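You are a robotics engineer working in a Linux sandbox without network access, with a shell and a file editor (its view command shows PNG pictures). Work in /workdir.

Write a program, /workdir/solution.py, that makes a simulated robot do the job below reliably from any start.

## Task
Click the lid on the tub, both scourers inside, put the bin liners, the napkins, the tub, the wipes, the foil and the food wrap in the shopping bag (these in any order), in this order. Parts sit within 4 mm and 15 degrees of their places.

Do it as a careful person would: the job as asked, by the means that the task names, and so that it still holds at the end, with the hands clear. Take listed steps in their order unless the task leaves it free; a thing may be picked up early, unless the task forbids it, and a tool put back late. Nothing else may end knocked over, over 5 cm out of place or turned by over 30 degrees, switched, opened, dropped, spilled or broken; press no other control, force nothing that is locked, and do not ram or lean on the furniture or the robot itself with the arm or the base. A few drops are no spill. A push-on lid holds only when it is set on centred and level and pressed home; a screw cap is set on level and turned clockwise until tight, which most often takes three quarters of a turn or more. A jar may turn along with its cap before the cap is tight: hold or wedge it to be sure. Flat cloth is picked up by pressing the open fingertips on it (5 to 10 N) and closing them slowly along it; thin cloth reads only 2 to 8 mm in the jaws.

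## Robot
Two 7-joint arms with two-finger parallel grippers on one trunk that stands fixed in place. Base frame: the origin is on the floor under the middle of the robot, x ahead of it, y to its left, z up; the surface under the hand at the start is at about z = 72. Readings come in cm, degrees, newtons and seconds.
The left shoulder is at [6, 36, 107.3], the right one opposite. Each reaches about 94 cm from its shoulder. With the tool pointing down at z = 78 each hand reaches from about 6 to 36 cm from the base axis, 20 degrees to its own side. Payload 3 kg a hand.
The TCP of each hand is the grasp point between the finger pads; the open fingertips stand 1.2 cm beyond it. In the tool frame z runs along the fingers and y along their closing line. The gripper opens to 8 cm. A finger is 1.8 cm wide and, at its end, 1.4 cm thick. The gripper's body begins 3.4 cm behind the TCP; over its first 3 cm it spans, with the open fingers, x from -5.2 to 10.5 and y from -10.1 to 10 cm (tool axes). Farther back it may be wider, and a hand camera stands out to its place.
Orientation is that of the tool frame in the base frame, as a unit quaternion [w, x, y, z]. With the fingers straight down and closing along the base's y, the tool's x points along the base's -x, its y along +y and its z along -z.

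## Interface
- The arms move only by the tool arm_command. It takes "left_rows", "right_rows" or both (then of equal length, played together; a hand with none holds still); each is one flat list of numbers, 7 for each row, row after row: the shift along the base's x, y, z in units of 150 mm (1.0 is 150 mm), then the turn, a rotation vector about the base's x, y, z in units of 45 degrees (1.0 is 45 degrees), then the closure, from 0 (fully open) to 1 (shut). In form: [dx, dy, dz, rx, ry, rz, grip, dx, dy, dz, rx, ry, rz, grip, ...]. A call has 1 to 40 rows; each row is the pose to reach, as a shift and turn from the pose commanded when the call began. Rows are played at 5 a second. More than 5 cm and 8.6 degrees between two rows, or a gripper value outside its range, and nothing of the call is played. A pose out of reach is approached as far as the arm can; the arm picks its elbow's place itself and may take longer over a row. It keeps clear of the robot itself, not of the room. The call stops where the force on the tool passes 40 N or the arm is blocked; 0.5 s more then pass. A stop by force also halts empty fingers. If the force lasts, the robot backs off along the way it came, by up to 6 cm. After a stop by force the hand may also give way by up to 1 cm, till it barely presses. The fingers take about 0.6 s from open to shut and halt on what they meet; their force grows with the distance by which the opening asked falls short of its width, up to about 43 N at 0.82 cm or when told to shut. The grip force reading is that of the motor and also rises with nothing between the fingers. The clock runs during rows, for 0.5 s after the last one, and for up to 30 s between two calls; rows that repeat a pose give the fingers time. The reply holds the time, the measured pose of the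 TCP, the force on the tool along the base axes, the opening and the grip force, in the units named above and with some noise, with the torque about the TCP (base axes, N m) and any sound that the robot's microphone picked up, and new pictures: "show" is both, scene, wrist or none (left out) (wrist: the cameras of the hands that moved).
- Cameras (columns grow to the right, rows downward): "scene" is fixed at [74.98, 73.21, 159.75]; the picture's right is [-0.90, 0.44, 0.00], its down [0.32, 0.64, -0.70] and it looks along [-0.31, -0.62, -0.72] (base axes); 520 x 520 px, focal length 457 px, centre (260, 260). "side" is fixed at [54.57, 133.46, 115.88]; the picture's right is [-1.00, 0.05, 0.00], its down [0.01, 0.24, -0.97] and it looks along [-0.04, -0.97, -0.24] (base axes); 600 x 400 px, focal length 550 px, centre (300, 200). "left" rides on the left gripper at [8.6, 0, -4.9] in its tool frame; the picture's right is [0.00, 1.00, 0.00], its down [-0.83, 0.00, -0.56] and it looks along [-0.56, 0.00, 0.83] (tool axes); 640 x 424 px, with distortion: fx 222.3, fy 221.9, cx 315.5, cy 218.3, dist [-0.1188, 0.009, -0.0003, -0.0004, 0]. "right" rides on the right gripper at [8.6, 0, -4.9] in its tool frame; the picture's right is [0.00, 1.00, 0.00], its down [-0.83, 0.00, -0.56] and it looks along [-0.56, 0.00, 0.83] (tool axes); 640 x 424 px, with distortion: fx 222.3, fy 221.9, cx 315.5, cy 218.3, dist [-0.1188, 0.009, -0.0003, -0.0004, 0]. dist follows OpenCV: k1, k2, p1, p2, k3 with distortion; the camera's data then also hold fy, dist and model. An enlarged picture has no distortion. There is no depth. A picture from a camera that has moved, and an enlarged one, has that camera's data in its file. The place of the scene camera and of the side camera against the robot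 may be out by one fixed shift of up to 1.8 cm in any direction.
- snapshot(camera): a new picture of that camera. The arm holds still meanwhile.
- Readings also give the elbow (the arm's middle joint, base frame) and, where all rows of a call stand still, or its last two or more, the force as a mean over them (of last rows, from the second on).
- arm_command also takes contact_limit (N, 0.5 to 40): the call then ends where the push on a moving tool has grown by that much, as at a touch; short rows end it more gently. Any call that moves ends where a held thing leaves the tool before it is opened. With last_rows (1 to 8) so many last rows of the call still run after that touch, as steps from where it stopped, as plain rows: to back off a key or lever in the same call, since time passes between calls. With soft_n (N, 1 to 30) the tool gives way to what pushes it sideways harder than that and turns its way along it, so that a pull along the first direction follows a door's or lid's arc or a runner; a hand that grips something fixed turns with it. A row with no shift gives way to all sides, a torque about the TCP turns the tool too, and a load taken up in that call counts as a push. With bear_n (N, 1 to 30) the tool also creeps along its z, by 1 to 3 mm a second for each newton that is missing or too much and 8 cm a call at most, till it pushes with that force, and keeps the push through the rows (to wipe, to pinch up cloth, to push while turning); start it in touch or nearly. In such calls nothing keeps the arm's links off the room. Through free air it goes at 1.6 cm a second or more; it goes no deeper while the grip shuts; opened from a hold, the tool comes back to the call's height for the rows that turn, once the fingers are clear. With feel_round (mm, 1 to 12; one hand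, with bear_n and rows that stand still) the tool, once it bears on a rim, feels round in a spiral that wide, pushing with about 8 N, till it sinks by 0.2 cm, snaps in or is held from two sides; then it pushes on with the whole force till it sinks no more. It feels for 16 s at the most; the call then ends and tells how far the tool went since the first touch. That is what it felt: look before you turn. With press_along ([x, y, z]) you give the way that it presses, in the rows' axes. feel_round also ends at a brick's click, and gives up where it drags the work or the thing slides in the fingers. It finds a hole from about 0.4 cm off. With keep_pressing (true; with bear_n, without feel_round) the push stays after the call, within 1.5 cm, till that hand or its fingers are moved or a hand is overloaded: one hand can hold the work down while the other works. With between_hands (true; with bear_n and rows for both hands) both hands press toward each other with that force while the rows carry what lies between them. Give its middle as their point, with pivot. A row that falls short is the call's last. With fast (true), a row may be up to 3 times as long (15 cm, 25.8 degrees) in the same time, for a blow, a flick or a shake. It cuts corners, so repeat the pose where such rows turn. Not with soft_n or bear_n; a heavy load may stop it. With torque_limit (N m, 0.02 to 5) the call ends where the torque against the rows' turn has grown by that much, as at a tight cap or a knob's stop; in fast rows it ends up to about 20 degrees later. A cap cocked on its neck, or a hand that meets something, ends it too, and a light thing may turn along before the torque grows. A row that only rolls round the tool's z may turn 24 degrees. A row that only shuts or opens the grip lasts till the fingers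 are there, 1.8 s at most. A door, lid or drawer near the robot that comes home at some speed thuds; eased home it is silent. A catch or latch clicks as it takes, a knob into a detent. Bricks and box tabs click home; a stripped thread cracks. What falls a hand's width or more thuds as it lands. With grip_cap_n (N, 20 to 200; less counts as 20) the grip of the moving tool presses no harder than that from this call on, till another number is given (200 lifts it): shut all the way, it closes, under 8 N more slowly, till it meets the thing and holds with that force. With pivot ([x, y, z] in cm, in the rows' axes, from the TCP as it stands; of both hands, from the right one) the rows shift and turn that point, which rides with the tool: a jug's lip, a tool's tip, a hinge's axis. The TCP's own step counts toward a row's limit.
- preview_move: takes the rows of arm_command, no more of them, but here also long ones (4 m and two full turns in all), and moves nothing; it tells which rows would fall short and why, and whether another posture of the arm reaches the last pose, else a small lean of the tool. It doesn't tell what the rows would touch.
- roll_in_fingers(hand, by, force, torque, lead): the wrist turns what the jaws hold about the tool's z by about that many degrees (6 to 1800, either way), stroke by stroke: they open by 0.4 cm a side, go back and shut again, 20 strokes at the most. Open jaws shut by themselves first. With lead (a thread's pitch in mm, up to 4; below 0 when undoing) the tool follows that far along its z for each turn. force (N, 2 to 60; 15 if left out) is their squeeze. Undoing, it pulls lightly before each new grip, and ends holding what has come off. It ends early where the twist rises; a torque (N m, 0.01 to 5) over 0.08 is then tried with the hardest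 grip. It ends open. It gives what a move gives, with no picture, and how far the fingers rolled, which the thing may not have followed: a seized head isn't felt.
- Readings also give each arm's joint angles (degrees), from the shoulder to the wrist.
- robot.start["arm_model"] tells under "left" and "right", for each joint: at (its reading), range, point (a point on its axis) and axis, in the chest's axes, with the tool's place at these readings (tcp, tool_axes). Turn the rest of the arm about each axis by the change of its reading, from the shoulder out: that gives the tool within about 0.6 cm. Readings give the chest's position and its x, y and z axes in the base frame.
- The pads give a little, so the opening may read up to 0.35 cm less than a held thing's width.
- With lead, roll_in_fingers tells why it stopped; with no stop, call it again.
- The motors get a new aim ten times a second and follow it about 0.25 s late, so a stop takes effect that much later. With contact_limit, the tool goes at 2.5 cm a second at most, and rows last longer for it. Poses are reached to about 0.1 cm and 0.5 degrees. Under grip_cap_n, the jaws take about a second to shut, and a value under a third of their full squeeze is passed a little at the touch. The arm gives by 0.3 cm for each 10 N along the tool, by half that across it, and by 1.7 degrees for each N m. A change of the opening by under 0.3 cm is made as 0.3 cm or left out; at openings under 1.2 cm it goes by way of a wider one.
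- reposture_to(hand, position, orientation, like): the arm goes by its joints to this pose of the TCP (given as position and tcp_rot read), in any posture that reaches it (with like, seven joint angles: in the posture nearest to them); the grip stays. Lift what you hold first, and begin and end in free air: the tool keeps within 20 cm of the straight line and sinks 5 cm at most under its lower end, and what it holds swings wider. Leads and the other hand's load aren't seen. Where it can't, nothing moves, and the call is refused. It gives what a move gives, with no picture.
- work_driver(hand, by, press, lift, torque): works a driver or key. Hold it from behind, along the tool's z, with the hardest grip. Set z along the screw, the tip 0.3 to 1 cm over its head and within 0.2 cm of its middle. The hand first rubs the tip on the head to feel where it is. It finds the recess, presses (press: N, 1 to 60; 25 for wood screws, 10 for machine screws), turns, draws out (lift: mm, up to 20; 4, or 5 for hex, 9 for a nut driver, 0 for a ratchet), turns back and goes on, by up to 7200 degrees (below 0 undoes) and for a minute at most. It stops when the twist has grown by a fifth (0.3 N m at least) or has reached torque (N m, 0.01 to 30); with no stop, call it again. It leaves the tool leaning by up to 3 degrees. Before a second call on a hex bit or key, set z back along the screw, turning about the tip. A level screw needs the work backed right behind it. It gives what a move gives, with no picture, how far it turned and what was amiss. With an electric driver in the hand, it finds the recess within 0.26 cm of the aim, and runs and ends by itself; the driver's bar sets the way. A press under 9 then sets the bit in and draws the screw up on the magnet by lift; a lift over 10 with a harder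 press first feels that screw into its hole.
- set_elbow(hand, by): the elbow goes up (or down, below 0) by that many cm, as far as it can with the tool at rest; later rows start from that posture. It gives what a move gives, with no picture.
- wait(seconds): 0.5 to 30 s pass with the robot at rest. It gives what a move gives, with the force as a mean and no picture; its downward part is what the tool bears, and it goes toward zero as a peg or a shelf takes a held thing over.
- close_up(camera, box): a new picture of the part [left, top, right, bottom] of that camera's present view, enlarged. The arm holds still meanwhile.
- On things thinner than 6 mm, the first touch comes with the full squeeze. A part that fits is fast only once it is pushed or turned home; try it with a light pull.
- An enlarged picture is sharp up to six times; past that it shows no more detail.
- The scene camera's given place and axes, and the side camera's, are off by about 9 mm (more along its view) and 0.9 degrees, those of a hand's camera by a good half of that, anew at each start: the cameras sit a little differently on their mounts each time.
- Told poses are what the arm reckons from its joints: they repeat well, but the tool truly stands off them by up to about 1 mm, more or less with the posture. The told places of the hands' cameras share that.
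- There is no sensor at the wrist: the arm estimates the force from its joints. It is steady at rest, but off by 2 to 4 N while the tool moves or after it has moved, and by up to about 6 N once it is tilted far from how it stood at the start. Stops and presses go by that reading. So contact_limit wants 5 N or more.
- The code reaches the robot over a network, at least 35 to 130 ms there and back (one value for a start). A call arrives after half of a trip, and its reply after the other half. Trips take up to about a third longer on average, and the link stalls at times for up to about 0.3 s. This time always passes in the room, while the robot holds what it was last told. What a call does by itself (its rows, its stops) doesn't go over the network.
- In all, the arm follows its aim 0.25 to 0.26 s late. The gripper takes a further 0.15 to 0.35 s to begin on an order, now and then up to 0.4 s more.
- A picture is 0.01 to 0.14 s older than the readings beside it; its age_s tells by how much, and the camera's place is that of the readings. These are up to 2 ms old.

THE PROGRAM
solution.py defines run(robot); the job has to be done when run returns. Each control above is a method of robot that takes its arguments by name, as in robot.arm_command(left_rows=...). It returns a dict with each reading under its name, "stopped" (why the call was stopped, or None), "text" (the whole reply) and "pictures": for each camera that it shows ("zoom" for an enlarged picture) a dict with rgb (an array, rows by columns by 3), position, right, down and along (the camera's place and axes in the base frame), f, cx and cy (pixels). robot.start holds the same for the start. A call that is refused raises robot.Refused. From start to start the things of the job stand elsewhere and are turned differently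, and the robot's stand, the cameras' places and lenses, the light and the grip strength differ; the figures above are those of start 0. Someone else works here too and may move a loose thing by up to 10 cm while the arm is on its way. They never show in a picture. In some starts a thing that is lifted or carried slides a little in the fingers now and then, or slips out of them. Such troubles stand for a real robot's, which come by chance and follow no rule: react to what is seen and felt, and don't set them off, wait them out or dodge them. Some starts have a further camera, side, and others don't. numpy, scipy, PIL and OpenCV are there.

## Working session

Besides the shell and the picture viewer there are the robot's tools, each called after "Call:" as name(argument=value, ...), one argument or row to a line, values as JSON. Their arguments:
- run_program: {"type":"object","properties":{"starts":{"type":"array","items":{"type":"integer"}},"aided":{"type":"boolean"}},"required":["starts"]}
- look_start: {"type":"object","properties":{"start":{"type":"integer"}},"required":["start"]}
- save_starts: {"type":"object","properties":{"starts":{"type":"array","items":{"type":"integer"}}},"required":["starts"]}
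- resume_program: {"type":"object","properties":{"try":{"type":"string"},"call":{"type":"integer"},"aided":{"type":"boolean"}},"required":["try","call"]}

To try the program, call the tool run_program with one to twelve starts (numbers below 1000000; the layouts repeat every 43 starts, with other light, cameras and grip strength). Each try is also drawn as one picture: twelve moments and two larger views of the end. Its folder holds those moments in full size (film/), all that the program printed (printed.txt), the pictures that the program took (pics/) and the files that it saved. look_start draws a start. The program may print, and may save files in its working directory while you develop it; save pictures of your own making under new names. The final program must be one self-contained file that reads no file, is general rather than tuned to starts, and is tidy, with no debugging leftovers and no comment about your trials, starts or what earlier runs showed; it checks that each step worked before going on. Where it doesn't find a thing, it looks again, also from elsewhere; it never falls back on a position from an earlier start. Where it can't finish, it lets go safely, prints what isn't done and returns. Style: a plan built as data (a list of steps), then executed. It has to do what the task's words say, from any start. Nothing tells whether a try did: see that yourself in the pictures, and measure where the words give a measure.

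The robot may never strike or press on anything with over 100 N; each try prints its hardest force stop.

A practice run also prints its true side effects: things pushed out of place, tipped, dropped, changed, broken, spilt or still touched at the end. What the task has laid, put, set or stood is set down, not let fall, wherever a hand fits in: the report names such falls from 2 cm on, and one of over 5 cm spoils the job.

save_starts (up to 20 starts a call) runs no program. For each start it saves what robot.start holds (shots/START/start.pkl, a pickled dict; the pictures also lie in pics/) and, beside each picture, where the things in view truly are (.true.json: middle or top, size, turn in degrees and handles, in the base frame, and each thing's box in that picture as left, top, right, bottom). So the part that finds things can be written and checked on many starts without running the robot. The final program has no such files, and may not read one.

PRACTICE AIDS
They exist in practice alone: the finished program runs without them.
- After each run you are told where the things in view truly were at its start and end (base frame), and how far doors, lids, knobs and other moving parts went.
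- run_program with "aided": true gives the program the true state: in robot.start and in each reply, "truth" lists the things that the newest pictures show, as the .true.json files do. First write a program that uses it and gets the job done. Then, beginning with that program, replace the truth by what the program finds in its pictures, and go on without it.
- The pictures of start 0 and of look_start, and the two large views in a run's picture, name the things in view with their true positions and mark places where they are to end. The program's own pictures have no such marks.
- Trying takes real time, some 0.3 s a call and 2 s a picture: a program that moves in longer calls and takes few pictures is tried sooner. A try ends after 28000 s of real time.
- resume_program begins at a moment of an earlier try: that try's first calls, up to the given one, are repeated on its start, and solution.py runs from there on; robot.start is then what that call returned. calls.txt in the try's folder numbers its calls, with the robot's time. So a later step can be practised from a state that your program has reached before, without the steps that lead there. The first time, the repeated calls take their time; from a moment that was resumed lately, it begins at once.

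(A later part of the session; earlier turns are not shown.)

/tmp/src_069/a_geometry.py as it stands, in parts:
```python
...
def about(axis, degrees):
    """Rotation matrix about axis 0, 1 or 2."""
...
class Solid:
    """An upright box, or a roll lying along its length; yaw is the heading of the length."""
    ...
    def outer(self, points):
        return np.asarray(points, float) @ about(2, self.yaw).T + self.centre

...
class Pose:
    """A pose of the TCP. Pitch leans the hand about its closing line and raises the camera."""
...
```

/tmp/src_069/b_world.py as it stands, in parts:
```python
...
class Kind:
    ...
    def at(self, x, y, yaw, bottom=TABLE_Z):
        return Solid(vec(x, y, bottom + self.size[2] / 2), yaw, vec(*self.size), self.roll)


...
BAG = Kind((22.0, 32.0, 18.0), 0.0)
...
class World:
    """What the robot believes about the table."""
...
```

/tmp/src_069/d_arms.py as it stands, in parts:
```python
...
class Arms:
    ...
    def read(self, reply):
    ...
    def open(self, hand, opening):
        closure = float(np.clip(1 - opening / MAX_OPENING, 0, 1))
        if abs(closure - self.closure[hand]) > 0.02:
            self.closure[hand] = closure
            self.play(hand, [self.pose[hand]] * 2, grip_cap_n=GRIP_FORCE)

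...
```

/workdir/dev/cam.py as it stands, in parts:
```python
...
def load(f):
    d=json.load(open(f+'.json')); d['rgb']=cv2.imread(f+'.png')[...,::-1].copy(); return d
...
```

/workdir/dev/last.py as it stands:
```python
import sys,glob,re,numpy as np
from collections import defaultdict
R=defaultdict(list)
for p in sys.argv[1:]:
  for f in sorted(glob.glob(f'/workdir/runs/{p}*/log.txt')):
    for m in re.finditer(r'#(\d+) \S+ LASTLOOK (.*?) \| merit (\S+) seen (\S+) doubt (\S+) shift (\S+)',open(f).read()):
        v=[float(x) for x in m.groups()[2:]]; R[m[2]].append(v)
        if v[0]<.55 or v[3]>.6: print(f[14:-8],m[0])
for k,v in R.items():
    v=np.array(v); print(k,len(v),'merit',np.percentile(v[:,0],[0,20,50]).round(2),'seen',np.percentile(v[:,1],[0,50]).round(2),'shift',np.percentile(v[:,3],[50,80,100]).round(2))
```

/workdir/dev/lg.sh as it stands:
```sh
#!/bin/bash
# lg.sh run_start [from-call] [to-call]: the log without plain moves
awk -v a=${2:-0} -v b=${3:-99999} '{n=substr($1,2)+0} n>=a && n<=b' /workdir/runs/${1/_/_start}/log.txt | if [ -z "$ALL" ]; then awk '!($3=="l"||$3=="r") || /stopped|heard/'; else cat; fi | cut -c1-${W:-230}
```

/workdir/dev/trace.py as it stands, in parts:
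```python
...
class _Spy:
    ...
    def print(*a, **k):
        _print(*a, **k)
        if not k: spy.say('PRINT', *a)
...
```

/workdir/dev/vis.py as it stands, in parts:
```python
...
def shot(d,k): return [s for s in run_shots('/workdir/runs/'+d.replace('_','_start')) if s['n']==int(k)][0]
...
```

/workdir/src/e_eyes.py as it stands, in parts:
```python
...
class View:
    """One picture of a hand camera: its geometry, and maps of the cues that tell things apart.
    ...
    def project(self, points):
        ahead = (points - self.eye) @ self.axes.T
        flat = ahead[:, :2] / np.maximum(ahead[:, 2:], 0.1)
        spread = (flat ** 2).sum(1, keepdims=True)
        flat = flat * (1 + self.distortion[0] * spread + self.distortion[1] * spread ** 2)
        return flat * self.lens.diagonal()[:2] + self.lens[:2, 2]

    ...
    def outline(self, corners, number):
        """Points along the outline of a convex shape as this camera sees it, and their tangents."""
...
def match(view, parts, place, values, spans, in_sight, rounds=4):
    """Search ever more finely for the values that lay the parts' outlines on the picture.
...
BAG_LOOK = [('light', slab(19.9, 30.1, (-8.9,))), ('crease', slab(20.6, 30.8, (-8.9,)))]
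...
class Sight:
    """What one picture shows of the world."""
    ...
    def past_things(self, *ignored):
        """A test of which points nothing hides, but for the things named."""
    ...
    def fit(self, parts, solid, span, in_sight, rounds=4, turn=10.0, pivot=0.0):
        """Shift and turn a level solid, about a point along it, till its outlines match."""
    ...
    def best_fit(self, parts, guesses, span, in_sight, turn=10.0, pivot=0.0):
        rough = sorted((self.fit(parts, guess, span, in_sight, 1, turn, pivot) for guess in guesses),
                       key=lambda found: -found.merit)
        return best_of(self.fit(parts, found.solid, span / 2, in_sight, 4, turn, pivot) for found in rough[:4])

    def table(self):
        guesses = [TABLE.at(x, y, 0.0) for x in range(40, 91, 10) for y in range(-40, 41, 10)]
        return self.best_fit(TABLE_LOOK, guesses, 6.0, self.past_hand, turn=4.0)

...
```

Call:
run_program(
  starts=[114,115,129,130,131,132,133,134,135,136,137,138],
  aided=true,
)

```text
start 114: the program ran to its end; ended at 456 s after 355 calls; force stops 0; side effects: none; picture: runs/069_start114/film.png
truly, at the start (base frame, cm): tub middle [64.2, 24.4, 73.0], turned 80.0 degrees; steel scourer middle [62.7, 44.4, 73.7], turned 170.0 degrees; steel scourer middle [44.9, 22.0, 73.7], turned 40.0 degrees; tub lid middle [46.5, 33.4, 73.4], turned -4.0 degrees; bin liners middle [51.1, 47.5, 74.6], turned 30.0 degrees; shopping bag middle [47.4, 1.0, 79.2]; napkins middle [66.2, -15.2, 74.1], turned -171.0 degrees; wipes middle [63.5, -36.6, 73.6], turned -36.0 degrees; foil middle [36.3, -26.9, 74.1], turned -87.0 degrees; food wrap middle [44.9, -33.8, 74.1], turned 176.0 degrees
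truly, at the end (base frame, cm): tub middle [49.1, 0.4, 81.0], turned -140.0 degrees; steel scourer middle [47.2, -1.5, 81.9], turned 29.0 degrees; steel scourer middle [50.9, 1.7, 82.2], turned 164.0 degrees; tub lid middle [49.1, 0.2, 82.8], turned -140.0 degrees; bin liners middle [43.7, 9.2, 74.6], turned -46.0 degrees; shopping bag middle [46.7, 1.1, 79.3]; napkins middle [50.2, 4.5, 78.3]; wipes middle [47.4, -3.7, 77.8]; foil middle [46.5, 2.4, 74.2], turned -139.0 degrees; food wrap middle [47.4, -6.2, 74.2], turned 129.0 degrees
Done.
end 455.9

start 115: the program ran to its end; ended at 490 s after 384 calls; force stops 0; side effects: none; picture: runs/069_start115/film.png
truly, at the start (base frame, cm): tub middle [75.5, 35.6, 73.0], turned 65.0 degrees; steel scourer middle [61.4, 48.3, 73.7], turned -36.0 degrees; steel scourer middle [51.0, 27.5, 73.7], turned -69.0 degrees; tub lid middle [71.4, 18.3, 73.4], turned -80.0 degrees; bin liners middle [44.9, 46.7, 74.6], turned 144.0 degrees; shopping bag middle [52.4, 6.0, 79.2]; napkins middle [62.2, -26.2, 74.1], turned -128.0 degrees; wipes middle [64.3, -41.8, 73.6], turned 85.0 degrees; foil middle [41.0, -21.8, 74.1], turned 79.0 degrees; food wrap middle [51.5, -26.7, 74.1], turned -178.0 degrees
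truly, at the end (base frame, cm): tub middle [53.5, 4.9, 81.0], turned 37.0 degrees; steel scourer middle [55.5, 6.1, 82.1], turned 3.0 degrees; steel scourer middle [51.6, 3.2, 81.9], turned -132.0 degrees; tub lid middle [53.6, 4.7, 82.8], turned -143.0 degrees; bin liners middle [49.5, 13.4, 74.6], turned -45.0 degrees; shopping bag middle [51.7, 6.0, 79.3]; napkins middle [56.2, 8.8, 78.2]; wipes middle [51.9, 2.4, 77.8]; foil middle [51.0, 7.8, 74.1], turned 43.0 degrees; food wrap middle [51.6, -0.1, 74.2], turned 129.0 degrees
Done.
end 489.9

start 129: the program ran to its end; ended at 451 s after 369 calls; force stops 0; side effects: none; picture: runs/069_start129/film.png
truly, at the start (base frame, cm): tub middle [80.4, 26.1, 73.0], turned -14.0 degrees; steel scourer middle [61.0, 21.6, 73.7], turned 110.0 degrees; steel scourer middle [43.3, 30.6, 73.7], turned 65.0 degrees; tub lid middle [59.6, 31.8, 73.4], turned -167.0 degrees; bin liners middle [46.6, 45.4, 74.6], turned 151.0 degrees; shopping bag middle [52.4, -4.0, 79.2]; napkins middle [78.6, -22.7, 74.1], turned -133.0 degrees; wipes middle [70.1, -43.5, 73.6], turned -162.0 degrees; foil middle [40.5, -36.4, 74.1], turned 93.0 degrees; food wrap middle [52.7, -37.4, 74.1], turned 159.0 degrees
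truly, at the end (base frame, cm): tub middle [53.6, -5.0, 81.1], turned 41.0 degrees; steel scourer middle [55.4, -3.7, 82.3], turned -150.0 degrees; steel scourer middle [51.8, -6.9, 81.9], turned 105.0 degrees; tub lid middle [53.6, -5.2, 82.9], turned -139.0 degrees; bin liners middle [48.6, 3.9, 74.6], turned -47.0 degrees; shopping bag middle [51.7, -4.0, 79.3]; napkins middle [55.3, -1.5, 78.3]; wipes middle [52.2, -8.8, 77.8]; foil middle [51.2, -2.9, 74.1], turned -138.0 degrees; food wrap middle [52.2, -11.0, 74.2], turned 128.0 degrees
Setback: the closed tub slipped out
Done.
end 450.6

start 130: the program ran to its end; ended at 522 s after 405 calls; force stops 0; side effects: none; picture: runs/069_start130/film.png
truly, at the start (base frame, cm): tub middle [35.7, 13.4, 73.0], turned -100.0 degrees; steel scourer middle [30.4, 26.6, 73.7], turned 105.0 degrees; steel scourer middle [66.6, -1.4, 73.7], turned 5.0 degrees; tub lid middle [42.1, 35.1, 73.4], turned -46.0 degrees; bin liners middle [55.2, 22.5, 74.6], turned 106.0 degrees; shopping bag middle [42.4, -14.0, 79.2]; napkins middle [60.9, -35.1, 74.1], turned 3.0 degrees; wipes middle [54.4, -56.8, 73.6], turned 76.0 degrees; foil middle [31.7, -43.5, 74.1], turned -88.0 degrees; food wrap middle [39.5, -47.6, 74.1], turned 171.0 degrees
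truly, at the end (base frame, cm): tub middle [43.5, -14.6, 81.1], turned -139.0 degrees; steel scourer middle [45.3, -13.2, 82.3], turned 143.0 degrees; steel scourer middle [41.7, -16.5, 81.9], turned -38.0 degrees; tub lid middle [43.6, -14.8, 82.9], turned -139.0 degrees; bin liners middle [39.1, -5.5, 74.6], turned -46.0 degrees; shopping bag middle [41.9, -14.3, 79.3]; napkins middle [45.7, -10.8, 78.2]; wipes middle [42.3, -18.3, 77.8]; foil middle [41.0, -12.9, 74.1], turned 41.0 degrees; food wrap middle [42.1, -20.2, 74.2], turned 127.0 degrees
Setback: there is no way into the bag for the closed tub in this grip
Done.
end 521.8

start 131: the program ran to its end; ended at 488 s after 386 calls; force stops 0; side effects: none; picture: runs/069_start131/film.png
truly, at the start (base frame, cm): tub middle [70.4, 36.3, 73.0], turned 23.0 degrees; steel scourer middle [56.0, 52.4, 73.7], turned -117.0 degrees; steel scourer middle [53.5, 36.6, 73.7], turned -57.0 degrees; tub lid middle [73.3, 48.0, 73.4], turned -12.0 degrees; bin liners middle [88.9, 19.5, 74.6], turned 162.0 degrees; shopping bag middle [62.4, 6.0, 79.2]; napkins middle [85.3, -22.7, 74.1], turned 36.0 degrees; wipes middle [84.5, -34.4, 73.6], turned -95.0 degrees; foil middle [51.1, -26.3, 74.1], turned -80.0 degrees; food wrap middle [63.4, -21.7, 74.1], turned 176.0 degrees
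truly, at the end (base frame, cm): tub middle [63.4, 5.0, 81.0], turned 40.0 degrees; steel scourer middle [61.6, 3.2, 81.9], turned -84.0 degrees; steel scourer middle [65.3, 6.3, 82.2], turned -40.0 degrees; tub lid middle [63.5, 4.9, 82.8], turned 39.0 degrees; bin liners middle [58.6, 13.9, 74.6], turned -46.0 degrees; shopping bag middle [61.7, 6.1, 79.3]; napkins middle [64.7, 9.6, 78.3]; wipes middle [62.3, 2.3, 77.8]; foil middle [61.7, 7.5, 74.2], turned -136.0 degrees; food wrap middle [62.3, -1.0, 74.2], turned 129.0 degrees
Done.
end 487.6

start 132: the program ran to its end; ended at 566 s after 437 calls; force stops 0; side effects: none; picture: runs/069_start132/film.png
truly, at the start (base frame, cm): tub middle [54.2, 21.0, 73.0], turned -43.0 degrees; steel scourer middle [55.7, 37.4, 73.7], turned 162.0 degrees; steel scourer middle [78.1, 24.3, 73.7], turned 59.0 degrees; tub lid middle [39.7, 34.4, 73.4], turned -147.0 degrees; bin liners middle [71.6, 6.5, 74.6], turned -115.0 degrees; shopping bag middle [47.4, -9.0, 79.2]; napkins middle [64.8, -20.5, 74.1], turned -85.0 degrees; wipes middle [69.2, -47.8, 73.6], turned 65.0 degrees; foil middle [37.1, -40.0, 74.1], turned -81.0 degrees; food wrap middle [46.1, -36.2, 74.1], turned -180.0 degrees
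truly, at the end (base frame, cm): tub middle [48.6, -10.1, 81.0], turned 42.0 degrees; steel scourer middle [46.8, -12.0, 81.9], turned -158.0 degrees; steel scourer middle [50.4, -8.7, 82.2], turned 127.0 degrees; tub lid middle [48.6, -10.3, 82.8], turned -138.0 degrees; bin liners middle [43.2, -0.4, 74.6], turned 134.0 degrees; shopping bag middle [46.7, -9.0, 79.3]; napkins middle [50.7, -5.7, 78.3]; wipes middle [47.3, -13.6, 77.8]; foil middle [46.1, -8.5, 74.2], turned 43.0 degrees; food wrap middle [47.1, -16.6, 74.2], turned 129.0 degrees
Setback: no sign of the bag
Setback: the fingers met something over the foil
Done.
end 565.5

start 133: the program ran to its end; ended at 447 s after 348 calls; force stops 0; side effects: none; picture: runs/069_start133/film.png
truly, at the start (base frame, cm): tub middle [55.8, 50.7, 73.0], turned -84.0 degrees; steel scourer middle [49.6, 41.0, 73.7], turned 81.0 degrees; steel scourer middle [62.9, 31.6, 73.7], turned 46.0 degrees; tub lid middle [75.4, 38.5, 73.4], turned 140.0 degrees; bin liners middle [88.9, 30.7, 74.6], turned -171.0 degrees; shopping bag middle [62.4, 6.0, 79.2]; napkins middle [70.4, -21.5, 74.1], turned -71.0 degrees; wipes middle [81.6, -22.3, 73.6], turned 168.0 degrees; foil middle [51.3, -33.9, 74.1], turned -91.0 degrees; food wrap middle [57.8, -30.5, 74.1], turned 1.0 degrees
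truly, at the end (base frame, cm): tub middle [63.5, 5.2, 81.0], turned 41.0 degrees; steel scourer middle [65.3, 6.5, 82.2], turned 120.0 degrees; steel scourer middle [61.6, 3.4, 81.9], turned 178.0 degrees; tub lid middle [63.5, 5.0, 82.8], turned -140.0 degrees; bin liners middle [59.3, 13.7, 74.6], turned -52.0 degrees; shopping bag middle [61.8, 6.1, 79.3]; napkins middle [65.4, 9.5, 78.3]; wipes middle [62.3, 1.3, 77.8]; foil middle [62.0, 8.0, 74.2], turned -138.0 degrees; food wrap middle [62.4, 0.0, 74.2], turned 129.0 degrees
Done.
end 446.6

start 134: the program ran to its end; ended at 466 s after 376 calls; force stops 0; side effects: none; picture: runs/069_start134/film.png
truly, at the start (base frame, cm): tub middle [54.8, 8.0, 73.0], turned 171.0 degrees; steel scourer middle [39.6, 21.2, 73.7], turned -36.0 degrees; steel scourer middle [42.4, 2.8, 73.7], turned 129.0 degrees; tub lid middle [71.2, 0.6, 73.4], turned -81.0 degrees; bin liners middle [60.9, 20.7, 74.6], turned 100.0 degrees; shopping bag middle [47.4, -19.0, 79.2]; napkins middle [79.0, -40.6, 74.1], turned -5.0 degrees; wipes middle [65.0, -68.8, 73.6], turned -122.0 degrees; foil middle [36.6, -47.1, 74.1], turned 95.0 degrees; food wrap middle [47.7, -46.6, 74.1], turned -176.0 degrees
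truly, at the end (base frame, cm): tub middle [48.7, -19.6, 81.1], turned 40.0 degrees; steel scourer middle [50.6, -18.3, 82.3], turned -173.0 degrees; steel scourer middle [46.8, -21.4, 82.0], turned 78.0 degrees; tub lid middle [48.7, -19.8, 82.9], turned -140.0 degrees; bin liners middle [43.7, -10.8, 74.6], turned -46.0 degrees; shopping bag middle [46.7, -18.9, 79.3]; napkins middle [50.7, -15.5, 78.3]; wipes middle [47.1, -23.7, 77.8]; foil middle [46.6, -18.3, 74.1], turned 43.0 degrees; food wrap middle [47.5, -26.0, 74.2], turned -51.0 degrees
Setback: the left hand stopped: stopped in row 9 (left hand): the held thing left the tool; the commanded pose is now the measured one
Done.
end 466.1

start 135: the program ran to its end; ended at 447 s after 376 calls; force stops 0; side effects: none; picture: runs/069_start135/film.png
truly, at the start (base frame, cm): tub middle [61.2, 35.8, 73.0], turned -105.0 degrees; steel scourer middle [49.5, 42.1, 73.7], turned 87.0 degrees; steel scourer middle [40.9, 20.8, 73.7], turned -34.0 degrees; tub lid middle [52.8, 21.4, 73.4], turned 94.0 degrees; bin liners middle [79.1, 16.4, 74.6], turned 157.0 degrees; shopping bag middle [52.4, -4.0, 79.2]; napkins middle [72.3, -30.3, 74.1], turned -130.0 degrees; wipes middle [69.3, -47.3, 73.6], turned -128.0 degrees; foil middle [41.6, -31.6, 74.1], turned -100.0 degrees; food wrap middle [50.7, -33.5, 74.1], turned 179.0 degrees
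truly, at the end (base frame, cm): tub middle [53.7, -4.7, 81.0], turned -140.0 degrees; steel scourer middle [55.6, -3.4, 82.2], turned 121.0 degrees; steel scourer middle [51.9, -6.5, 81.9], turned -109.0 degrees; tub lid middle [53.8, -4.9, 83.0], turned 40.0 degrees; bin liners middle [48.7, 3.8, 74.6], turned -47.0 degrees; shopping bag middle [51.7, -3.9, 79.3]; napkins middle [55.8, -0.5, 78.3]; wipes middle [52.4, -8.8, 77.8]; foil middle [51.7, -2.8, 74.1], turned -140.0 degrees; food wrap middle [52.3, -11.4, 74.2], turned 129.0 degrees
Setback: the right hand stopped: stopped in row 5 (right hand): the held thing left the tool; the commanded pose is now the measured one
Done.
end 447.1

start 136: the program ran to its end; ended at 448 s after 363 calls; force stops 0; side effects: none; picture: runs/069_start136/film.png
truly, at the start (base frame, cm): tub middle [39.6, 16.6, 73.0], turned 133.0 degrees; steel scourer middle [39.3, 40.6, 73.7], turned 142.0 degrees; steel scourer middle [51.7, 19.4, 73.7], turned -32.0 degrees; tub lid middle [64.1, 24.3, 73.4], turned -30.0 degrees; bin liners middle [70.2, 10.3, 74.6], turned 49.0 degrees; shopping bag middle [47.4, -9.0, 79.2]; napkins middle [72.4, -26.4, 74.1], turned 104.0 degrees; wipes middle [57.4, -50.0, 73.6], turned -111.0 degrees; foil middle [36.5, -38.9, 74.1], turned -92.0 degrees; food wrap middle [46.1, -40.9, 74.1], turned 2.0 degrees
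truly, at the end (base frame, cm): tub middle [46.5, -10.8, 81.0], turned 44.0 degrees; steel scourer middle [44.8, -12.8, 81.7], turned 102.0 degrees; steel scourer middle [48.2, -9.4, 82.2], turned -169.0 degrees; tub lid middle [46.5, -11.0, 82.8], turned -136.0 degrees; bin liners middle [44.3, -1.5, 74.6], turned -46.0 degrees; shopping bag middle [46.7, -9.0, 79.3]; napkins middle [50.8, -6.4, 78.2]; wipes middle [47.5, -13.9, 77.8]; foil middle [46.6, -7.7, 74.2], turned -137.0 degrees; food wrap middle [47.6, -16.1, 74.2], turned 128.0 degrees
Done.
end 447.6

start 137: the program ran to its end; ended at 424 s after 352 calls; force stops 0; side effects: none; picture: runs/069_start137/film.png
truly, at the start (base frame, cm): tub middle [43.8, 28.5, 73.0], turned -180.0 degrees; steel scourer middle [61.2, 23.3, 73.7], turned 29.0 degrees; steel scourer middle [33.4, 42.9, 73.7], turned -146.0 degrees; tub lid middle [50.0, 41.0, 73.4], turned -89.0 degrees; bin liners middle [63.7, 40.8, 74.6], turned -56.0 degrees; shopping bag middle [47.4, 1.0, 79.2]; napkins middle [73.8, -14.0, 74.1], turned 51.0 degrees; wipes middle [55.9, -36.6, 73.6], turned -34.0 degrees; foil middle [36.2, -40.2, 74.1], turned -85.0 degrees; food wrap middle [43.9, -29.5, 74.1], turned -177.0 degrees
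truly, at the end (base frame, cm): tub middle [49.0, 0.0, 81.1], turned -139.0 degrees; steel scourer middle [51.0, 1.4, 82.2], turned -14.0 degrees; steel scourer middle [47.2, -1.8, 82.0], turned -103.0 degrees; tub lid middle [49.1, -0.2, 82.9], turned 41.0 degrees; bin liners middle [44.7, 8.7, 74.6], turned -53.0 degrees; shopping bag middle [46.7, 1.0, 79.3]; napkins middle [50.6, 3.7, 78.3]; wipes middle [47.3, -3.8, 77.8]; foil middle [46.4, 1.9, 74.2], turned 41.0 degrees; food wrap middle [47.1, -6.2, 74.2], turned 129.0 degrees
Done.
end 423.7

start 138: the program ran to its end; ended at 590 s after 431 calls; force stops 0; side effects: none; picture: runs/069_start138/film.png
truly, at the start (base frame, cm): tub middle [59.1, 35.0, 73.0], turned 86.0 degrees; steel scourer middle [50.5, 34.7, 73.7], turned 117.0 degrees; steel scourer middle [73.4, 34.6, 73.7], turned 67.0 degrees; tub lid middle [79.2, 24.3, 73.4], turned 144.0 degrees; bin liners middle [62.4, 54.9, 74.6], turned 70.0 degrees; shopping bag middle [62.4, 6.0, 79.2]; napkins middle [89.2, -13.8, 74.1], turned -95.0 degrees; wipes middle [67.0, -30.4, 73.6], turned 85.0 degrees; foil middle [61.7, -18.8, 74.1], turned 1.0 degrees; food wrap middle [68.4, -41.2, 74.1], turned 98.0 degrees
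truly, at the end (base frame, cm): tub middle [64.3, 5.3, 81.0], turned -141.0 degrees; steel scourer middle [62.4, 3.5, 81.9], turned -15.0 degrees; steel scourer middle [66.2, 6.6, 82.2], turned 20.0 degrees; tub lid middle [64.3, 5.1, 82.8], turned -141.0 degrees; bin liners middle [58.2, 14.7, 74.6], turned 134.0 degrees; shopping bag middle [61.8, 6.2, 79.3]; napkins middle [65.4, 9.7, 78.3]; wipes middle [62.6, 1.7, 77.8]; foil middle [61.8, 7.2, 74.1], turned 40.0 degrees; food wrap middle [62.4, -1.6, 74.2], turned 129.0 degrees
Setback: the lid slipped out
Done.
end 590.3
```

```bash
cd /workdir; python3 - <<'E'
import pickle,numpy as np
for d in ('069_start135','063_start106','069_start136'):
    S=pickle.load(open(f'/workdir/runs/{d}/shots.pkl','rb')); last=None; print(d)
    for s in S:
        T={t['name']:t for t in s['truth'] or []}
        if 'tub' in T and 'tub lid' in T and s.get('covered'):
            v=(tuple(T['tub']['centre']),tuple(np.subtract(T['tub lid']['centre'],T['tub']['centre']).round(1).tolist()))
            if v!=last: print('  ',s['n'],s['step'],v,{k:x for k,x in T['tub lid'].items() if k not in('name','centre','box','corners','size','box_px','picture')})
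            last=v
E
grep -n "heard" runs/069_start135/log.txt | cut -c1-30,130-220;  grep -n "heard" runs/063_start106/log.txt | cut -c1-30,130-220; echo; dev/lg.sh 069_132 | head -40 | cut -c1-150
```

```text
069_start135
   91 set_lid_on [] ((61.2, 36.0, 73.0), (0.1, 0.2, 2.2)) {'yaw': 74.0, 'tilt': 3, 'foot_top_z': [73.5, 77.0]}
   114 click_lid [] ((60.9, 35.1, 73.0), (0.0, 0.0, 2.0)) {'yaw': 74.0, 'tilt': 0, 'foot_top_z': [73.5, 76.4]}
   363 put_in_bag ['closed tub'] ((52.9, -4.6, 95.5), (-0.4, -0.4, 1.9)) {'yaw': 45.0, 'tilt': 15, 'foot_top_z': [94.6, 100.2]}
   372 put_in_bag ['closed tub'] ((53.7, -4.7, 81.0), (0.1, -0.2, 2.0)) {'yaw': 40.0, 'tilt': 7, 'foot_top_z': [80.9, 85.0]}
063_start106
   115 set_lid_on [] ((54.4, 21.9, 73.0), (0.2, 0.2, 2.2)) {'yaw': -150.0, 'tilt': 3, 'foot_top_z': [73.5, 77.0]}
   137 click_lid [] ((53.6, 21.7, 73.0), (0.1, 0.0, 2.0)) {'yaw': -150.0, 'tilt': 0, 'foot_top_z': [73.5, 76.4]}
   353 put_in_bag ['closed tub'] ((42.7, -4.5, 95.6), (-0.3, -0.4, 1.9)) {'yaw': -136.0, 'tilt': 15, 'foot_top_z': [94.7, 100.3]}
   362 put_in_bag ['closed tub'] ((43.5, -4.6, 81.0), (0.1, -0.2, 2.0)) {'yaw': -140.0, 'tilt': 7, 'foot_top_z': [80.9, 85.0]}
069_start136
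   90 set_lid_on [] ((39.6, 16.6, 73.0), (-0.3, 0.2, 2.2)) {'yaw': -46.0, 'tilt': 3, 'foot_top_z': [73.5, 77.0]}
   113 click_lid [] ((40.1, 16.2, 73.0), (0.0, 0.0, 1.9)) {'yaw': -47.0, 'tilt': 0, 'foot_top_z': [73.4, 76.3]}
   348 put_in_bag ['closed tub'] ((46.6, -10.4, 95.4), (0.3, 0.4, 1.8)) {'yaw': -135.0, 'tilt': 15, 'foot_top_z': [94.4, 100.0]}
   358 put_in_bag ['closed tub'] ((46.5, -10.8, 81.0), (0.0, -0.2, 1.8)) {'yaw': -136.0, 'tilt': 7, 'foot_top_z': [80.6, 84.9]}
108:#110 t=135.6 l 19 [61.04,  24} heard: snap stopped in row 16 (left hand): the force on the tool changed by as much as
217:#224 t=282.4 r 6 [41.7, -3pped in row 5 (right hand): the held thing left the tool; the commanded pose is now the mea
129:#133 t=176.0 l 20 [53.72, 4} heard: snap stopped in row 16 (left hand): the force on the tool changed by as much as w

#0 t=0 ===== survey []
#0 t=0 seen 1.1s table (57.7,-9.7,0) d0.81   
#0 t=0 seen 0.9s    
#1 t=0 viewpoint 0.0s right [ 50.5  -9.7 112.1] y0 p0 r0
#4 t=7.2 seen 1.0s    
#5 t=7.2 viewpoint 0.0s right [ 50.4  10.3 112.1] y0 p0 r0
#7 t=10.2 seen 1.1s    
#8 t=10.2 viewpoint 0.0s right [ 50.6 -29.7 112.1] y0 p0 r0
#10 t=14.2 seen 1.0s    
#11 t=14.2 viewpoint 0.0s left [ 50.3  30.3 112.1] y0 p0 r0
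#14 t=20.9 seen 1.1s    
#15 t=20.9 viewpoint 0.0s right [ 50.8 -49.7 112.1] y-0 p0 r0
#18 t=26.6 seen 1.1s    
#19 t=26.6 viewpoint 0.0s right [ 68.3 -10.5 112.1] y-30 p0 r0
#21 t=31.4 seen 1.1s    
#22 t=31.4 viewpoint 0.0s left [ 68.1   9.5 112.1] y-30 p0 r0
#25 t=40.2 seen 0.9s    
#26 t=40.2 viewpoint 0.0s right [ 68.4 -28.7 112.1] y30 p0 r0
#29 t=47.8 seen 0.9s    
#30 t=47.8 viewpoint 0.0s left [ 67.3  28.8 112.1] y-60 p0 r0
#33 t=55.6 seen 0.9s    
#34 t=55.6 viewpoint 0.0s right [ 68.5 -48.7 112.1] y30 p0 r0
#37 t=63.9 seen 0.9s    
#37 t=63.9 PRINT Setback: no sign of the bag
#37 t=63.9 ===== recover []
#38 t=63.9 seen 1.0s    
#38 t=63.9 ===== survey []
#39 t=63.9 seen 0.9s    
#40 t=63.9 seen 0.9s    
#41 t=63.9 viewpoint 0.0s right [ 50.3  -8.8 112.1] y30 p0 r0
#43 t=71.5 seen 2.3s wipes (69.0,-47.8,154) d0.57 e0.20; lid (40.2,34.4,37) d0.63 e0.46; bag (46.9,-9.0,-1) d0.30 e0.17  droop [1] 
#44 t=71.5 viewpoint 0.0s right [ 47.8 -48.5 112.1] y30 p0 r0
#46 t=76.5 seen 1.7s wipes (69.2,-47.8,154) d0.42 e0.05; foil (37.3,-40.0,99) d0.32 e0.23; food wra (46.4,-36.1,270) d0.34 e0.32; napkins (65.3,-20.4,
#47 t=76.5 viewpoint 0.0s right [ 47.4  17.5 112.1] y30 p0 r0
#49 t=82.1 seen 1.1s lid (40.0,34.5,34) d0.37 e0.28; tub (54.3,21.1,136) d0.34 e0.16; bin line (71.5,6.5,65) d0.59 e0.14; first sc (56.0,37.7,-2) d0.4
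#49 t=82.1 ===== find_things []
#50 t=82.1 viewpoint 0.0s right [ 36.1  18.  105.1] y30 p0 r0
#52 t=84.9 seen 0.2s lid (39.9,34.4,34) d0.35 e0.22; tub (54.3,21.0,137) d0.34 e0.14; first sc (56.0,37.7,-2) d0.42 e0.44   
#53 t=84.9 viewpoint 0.0s left [ 63.   22.4 105.1] y-0 p0 r0
#56 t=93.2 seen 0.5s napkins (65.2,-20.8,98) d0.81 e0.46; tub (54.4,20.8,137) d0.28 e0.29; bin line (71.6,6.2,65) d0.37 e0.28; first sc (56.1,37.4,-1)
```

```bash
cd /workdir; n=$(grep -n "met something" runs/069_start132/log.txt | cut -d: -f1); sed -n "$((n-6)),$((n+4))p" runs/069_start132/log.txt | cut -c1-200; echo; n=$(grep -n "no way into" runs/069_start130/log.txt | cut -d: -f1); sed -n "$((n-16)),$((n+1))p" runs/069_start130/log.txt | grep -v " F \[" | cut -c1-260; python3 dev/last.py 069
```

```text
#258 t=345.9 transfer 0.0s foil right c1.1 [ 37.1 -40.2  75.3] y-81 p0 r0 o6.8 0.0 step[0. 0.]
#259 t=348.4 r 1 [37.05, -40.2, 82.5] F [2.4, 0.8, 0.6] w 7.99 ff 0.1 q [65, -9, -84, 169, -38, 15, 99] 
#260 t=350.0 r 2 [37.04, -40.21, 82.5] F [2.3, 0.7, 0.5] w 6.77 ff 0.1 q [65, -9, -84, 169, -38, 15, 99] 
#261 t=351.5 r 3 [37.07, -40.19, 78.88] F [2.0, 0.0, -0.6] w 6.77 ff 0.1 q [120, -12, -143, 165, -54, 9, 112] 
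#262 t=351.5 LASTLOOK foil | merit 0.68 seen 0.68 doubt 0.32 shift 0.16
#263 t=354.0 r 12 [37.18, -40.33, 76.64] F [1.1, -0.3, 1.6] w 6.77 ff 0.1 q [142, -16, -165, 162, -62, 5, 120] {'contact_limit': 8} right hand out of reach, approached as far as the arm can: row 9 (ro
#263 t=354.0 PRINT Setback: the fingers met something over the foil
#263 t=354.0 ===== recover []
#264 t=357.0 r 11 [37.04, -40.18, 97.95] F [2.8, 0.3, -0.3] w 6.77 ff 0.1 q [131, 47, -135, 165, 38, 59, 44] 
#265 t=358.2 r 2 [37.04, -40.18, 97.95] F [2.7, 0.3, -0.1] w 7.96 ff 0.1 q [131, 47, -135, 165, 38, 59, 44] 
#266 t=358.2 seen 0.5s foil (37.0,-40.3,99) d0.23 e0.28   

#339 t=448.1 seen 0.6s    
#341 t=448.1 transfer 0.0s closed tub left c0.3 [35.7 13.2 75.6] y-101 p0 r0 o8.0 0.0 step[0. 0.]
#343 t=451.0 seen 0.6s closed t (35.7,13.2,79) d0.17 e0.27   
#345 t=451.0 transfer 0.0s closed tub left c0.2 [35.7 13.2 75.6] y-101 p0 r0 o8.0 0.0 step[0. 0.]
#348 t=454.1 LASTLOOK closed tub | merit 0.70 seen 1.00 doubt 0.15 shift 0.17
#354 t=462.9 preview left hand would fall short: row 1, 2, 3, 4 (row 1: joint 1 at its end (1 is at the shoulder); short by 9.9 cm and 10.0 degrees; another posture of the arm reaches the last pose)
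#355 t=462.9 preview left hand would fall short: row 3, 4, 5, 6 (row 3: joint 1, 7 at its end (1 is at the shoulder); short by 1.5 cm and 6.0 degrees; another posture of the arm reaches the last pose)
#355 t=462.9 placement 0.1s closed tub None
#355 t=462.9 PRINT Setback: there is no way into the bag for the closed tub in this grip
#355 t=462.9 ===== recover []
069_start115 #325 t=419.8 LASTLOOK napkins | merit 0.53 seen 1.00 doubt 0.14 shift 0.00
069_start131 #99 t=119.3 LASTLOOK closed tub | merit 0.52 seen 1.00 doubt 0.15 shift 0.59
first scourer 11 merit [0.85 0.89 0.89] seen [1. 1.] shift [0.12 0.14 0.17]
second scourer 12 merit [0.84 0.86 0.88] seen [1. 1.] shift [0.07 0.11 0.18]
lid 13 merit [0.92 0.94 0.94] seen [1. 1.] shift [0.06 0.07 0.11]
closed tub 24 merit [0.52 0.71 0.77] seen [1. 1.] shift [0.07 0.17 0.59]
food wrap 12 merit [0.69 0.77 0.88] seen [0.75 0.95] shift [0.08 0.11 0.26]
bin liners 13 merit [0.56 0.68 0.76] seen [1. 1.] shift [0.06 0.1  0.14]
foil 13 merit [0.68 0.8  0.87] seen [0.62 0.85] shift [0.12 0.19 0.25]
wipes 12 merit [0.74 0.74 0.78] seen [1. 1.] shift [0.05 0.08 0.1 ]
napkins 14 merit [0.53 0.68 0.8 ] seen [1. 1.] shift [0.06 0.08 0.11]
tub 1 merit [0.84 0.84 0.84] seen [1. 1.] shift [0.1 0.1 0.1]
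```

```bash
cd /workdir; export OMP_NUM_THREADS=1; cat > /tmp/bagv.py <<'E'
NOVIS=1
exec(open('/workdir/dev/vis.py').read())
L=[]
for a in sys.argv[1:]:
    d,k=a.split(':'); s=shot(d,k); v=View(pic(s),Pose(**s['pose']),s['mount']); w=World(); w.table=Solid(**s['table']); S=Sight(v,w,s['width'],None)
    t=[t for t in s['truth'] if t['name']=='shopping bag'][0]['centre']; b=BAG.at(t[0]-.7,t[1],0)
    ins=S.past_things('bag'); m=S.fit(BAG_LOOK,b,1.5,ins,turn=3.0)
    parts=[match(v,[p],lambda x:(about(2,m.solid.yaw),m.solid.centre),[0.],[1.],ins,1).score for p in BAG_LOOK]
    eye=v.eye; g=[BAG.at(*eye[:2] + (x, y), w.table.yaw + turn) for x, y, turn in product(range(-12, 13, 4), range(-16, 17, 4), (0, 14, -14))]
    f=S.best_fit(BAG_LOOK,g,2.6,ins,turn=8.0)
    print(a,f'true-fit merit {m.merit:.2f} score {m.score:.2f} weakest {m.weakest:.2f} seen {m.seen:.2f}',m.solid.centre-b.centre,'search',round(f.merit,2),f.solid.centre-b.centre)
    im=(np.clip(v.rgb*.6,0,1)**.8*255).astype(np.uint8)[...,::-1].copy(); c=v.project(b.centre[None]-[0,0,9])[0]
    x=cv2.resize(cv2.getRectSubPix(im,(280,220),tuple(c)),(560,440),interpolation=cv2.INTER_CUBIC)
    for _,C in BAG_LOOK[:1]:
        for u in (v.project(v.outline(m.solid.outer(C),30)[0])-c)*2+(280,220): cv2.circle(x,tuple(int(q) for q in u),1,(0,0,255),-1)
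    L.append(x)
cv2.imwrite('/tmp/a.png',np.hstack(L))
E
python3 /tmp/bagv.py 069_132:4 069_132:43
```

```text
069_132:4 true-fit merit 0.47 score 0.51 weakest 0.43 seen 1.00 [ 0.1  -0.07  0.  ] search 0.48 [ 0.23 -0.08  0.  ]
069_132:43 true-fit merit 0.81 score 0.82 weakest 0.79 seen 0.98 [0.17 0.01 0.  ] search 0.81 [0.17 0.03 0.  ]
```

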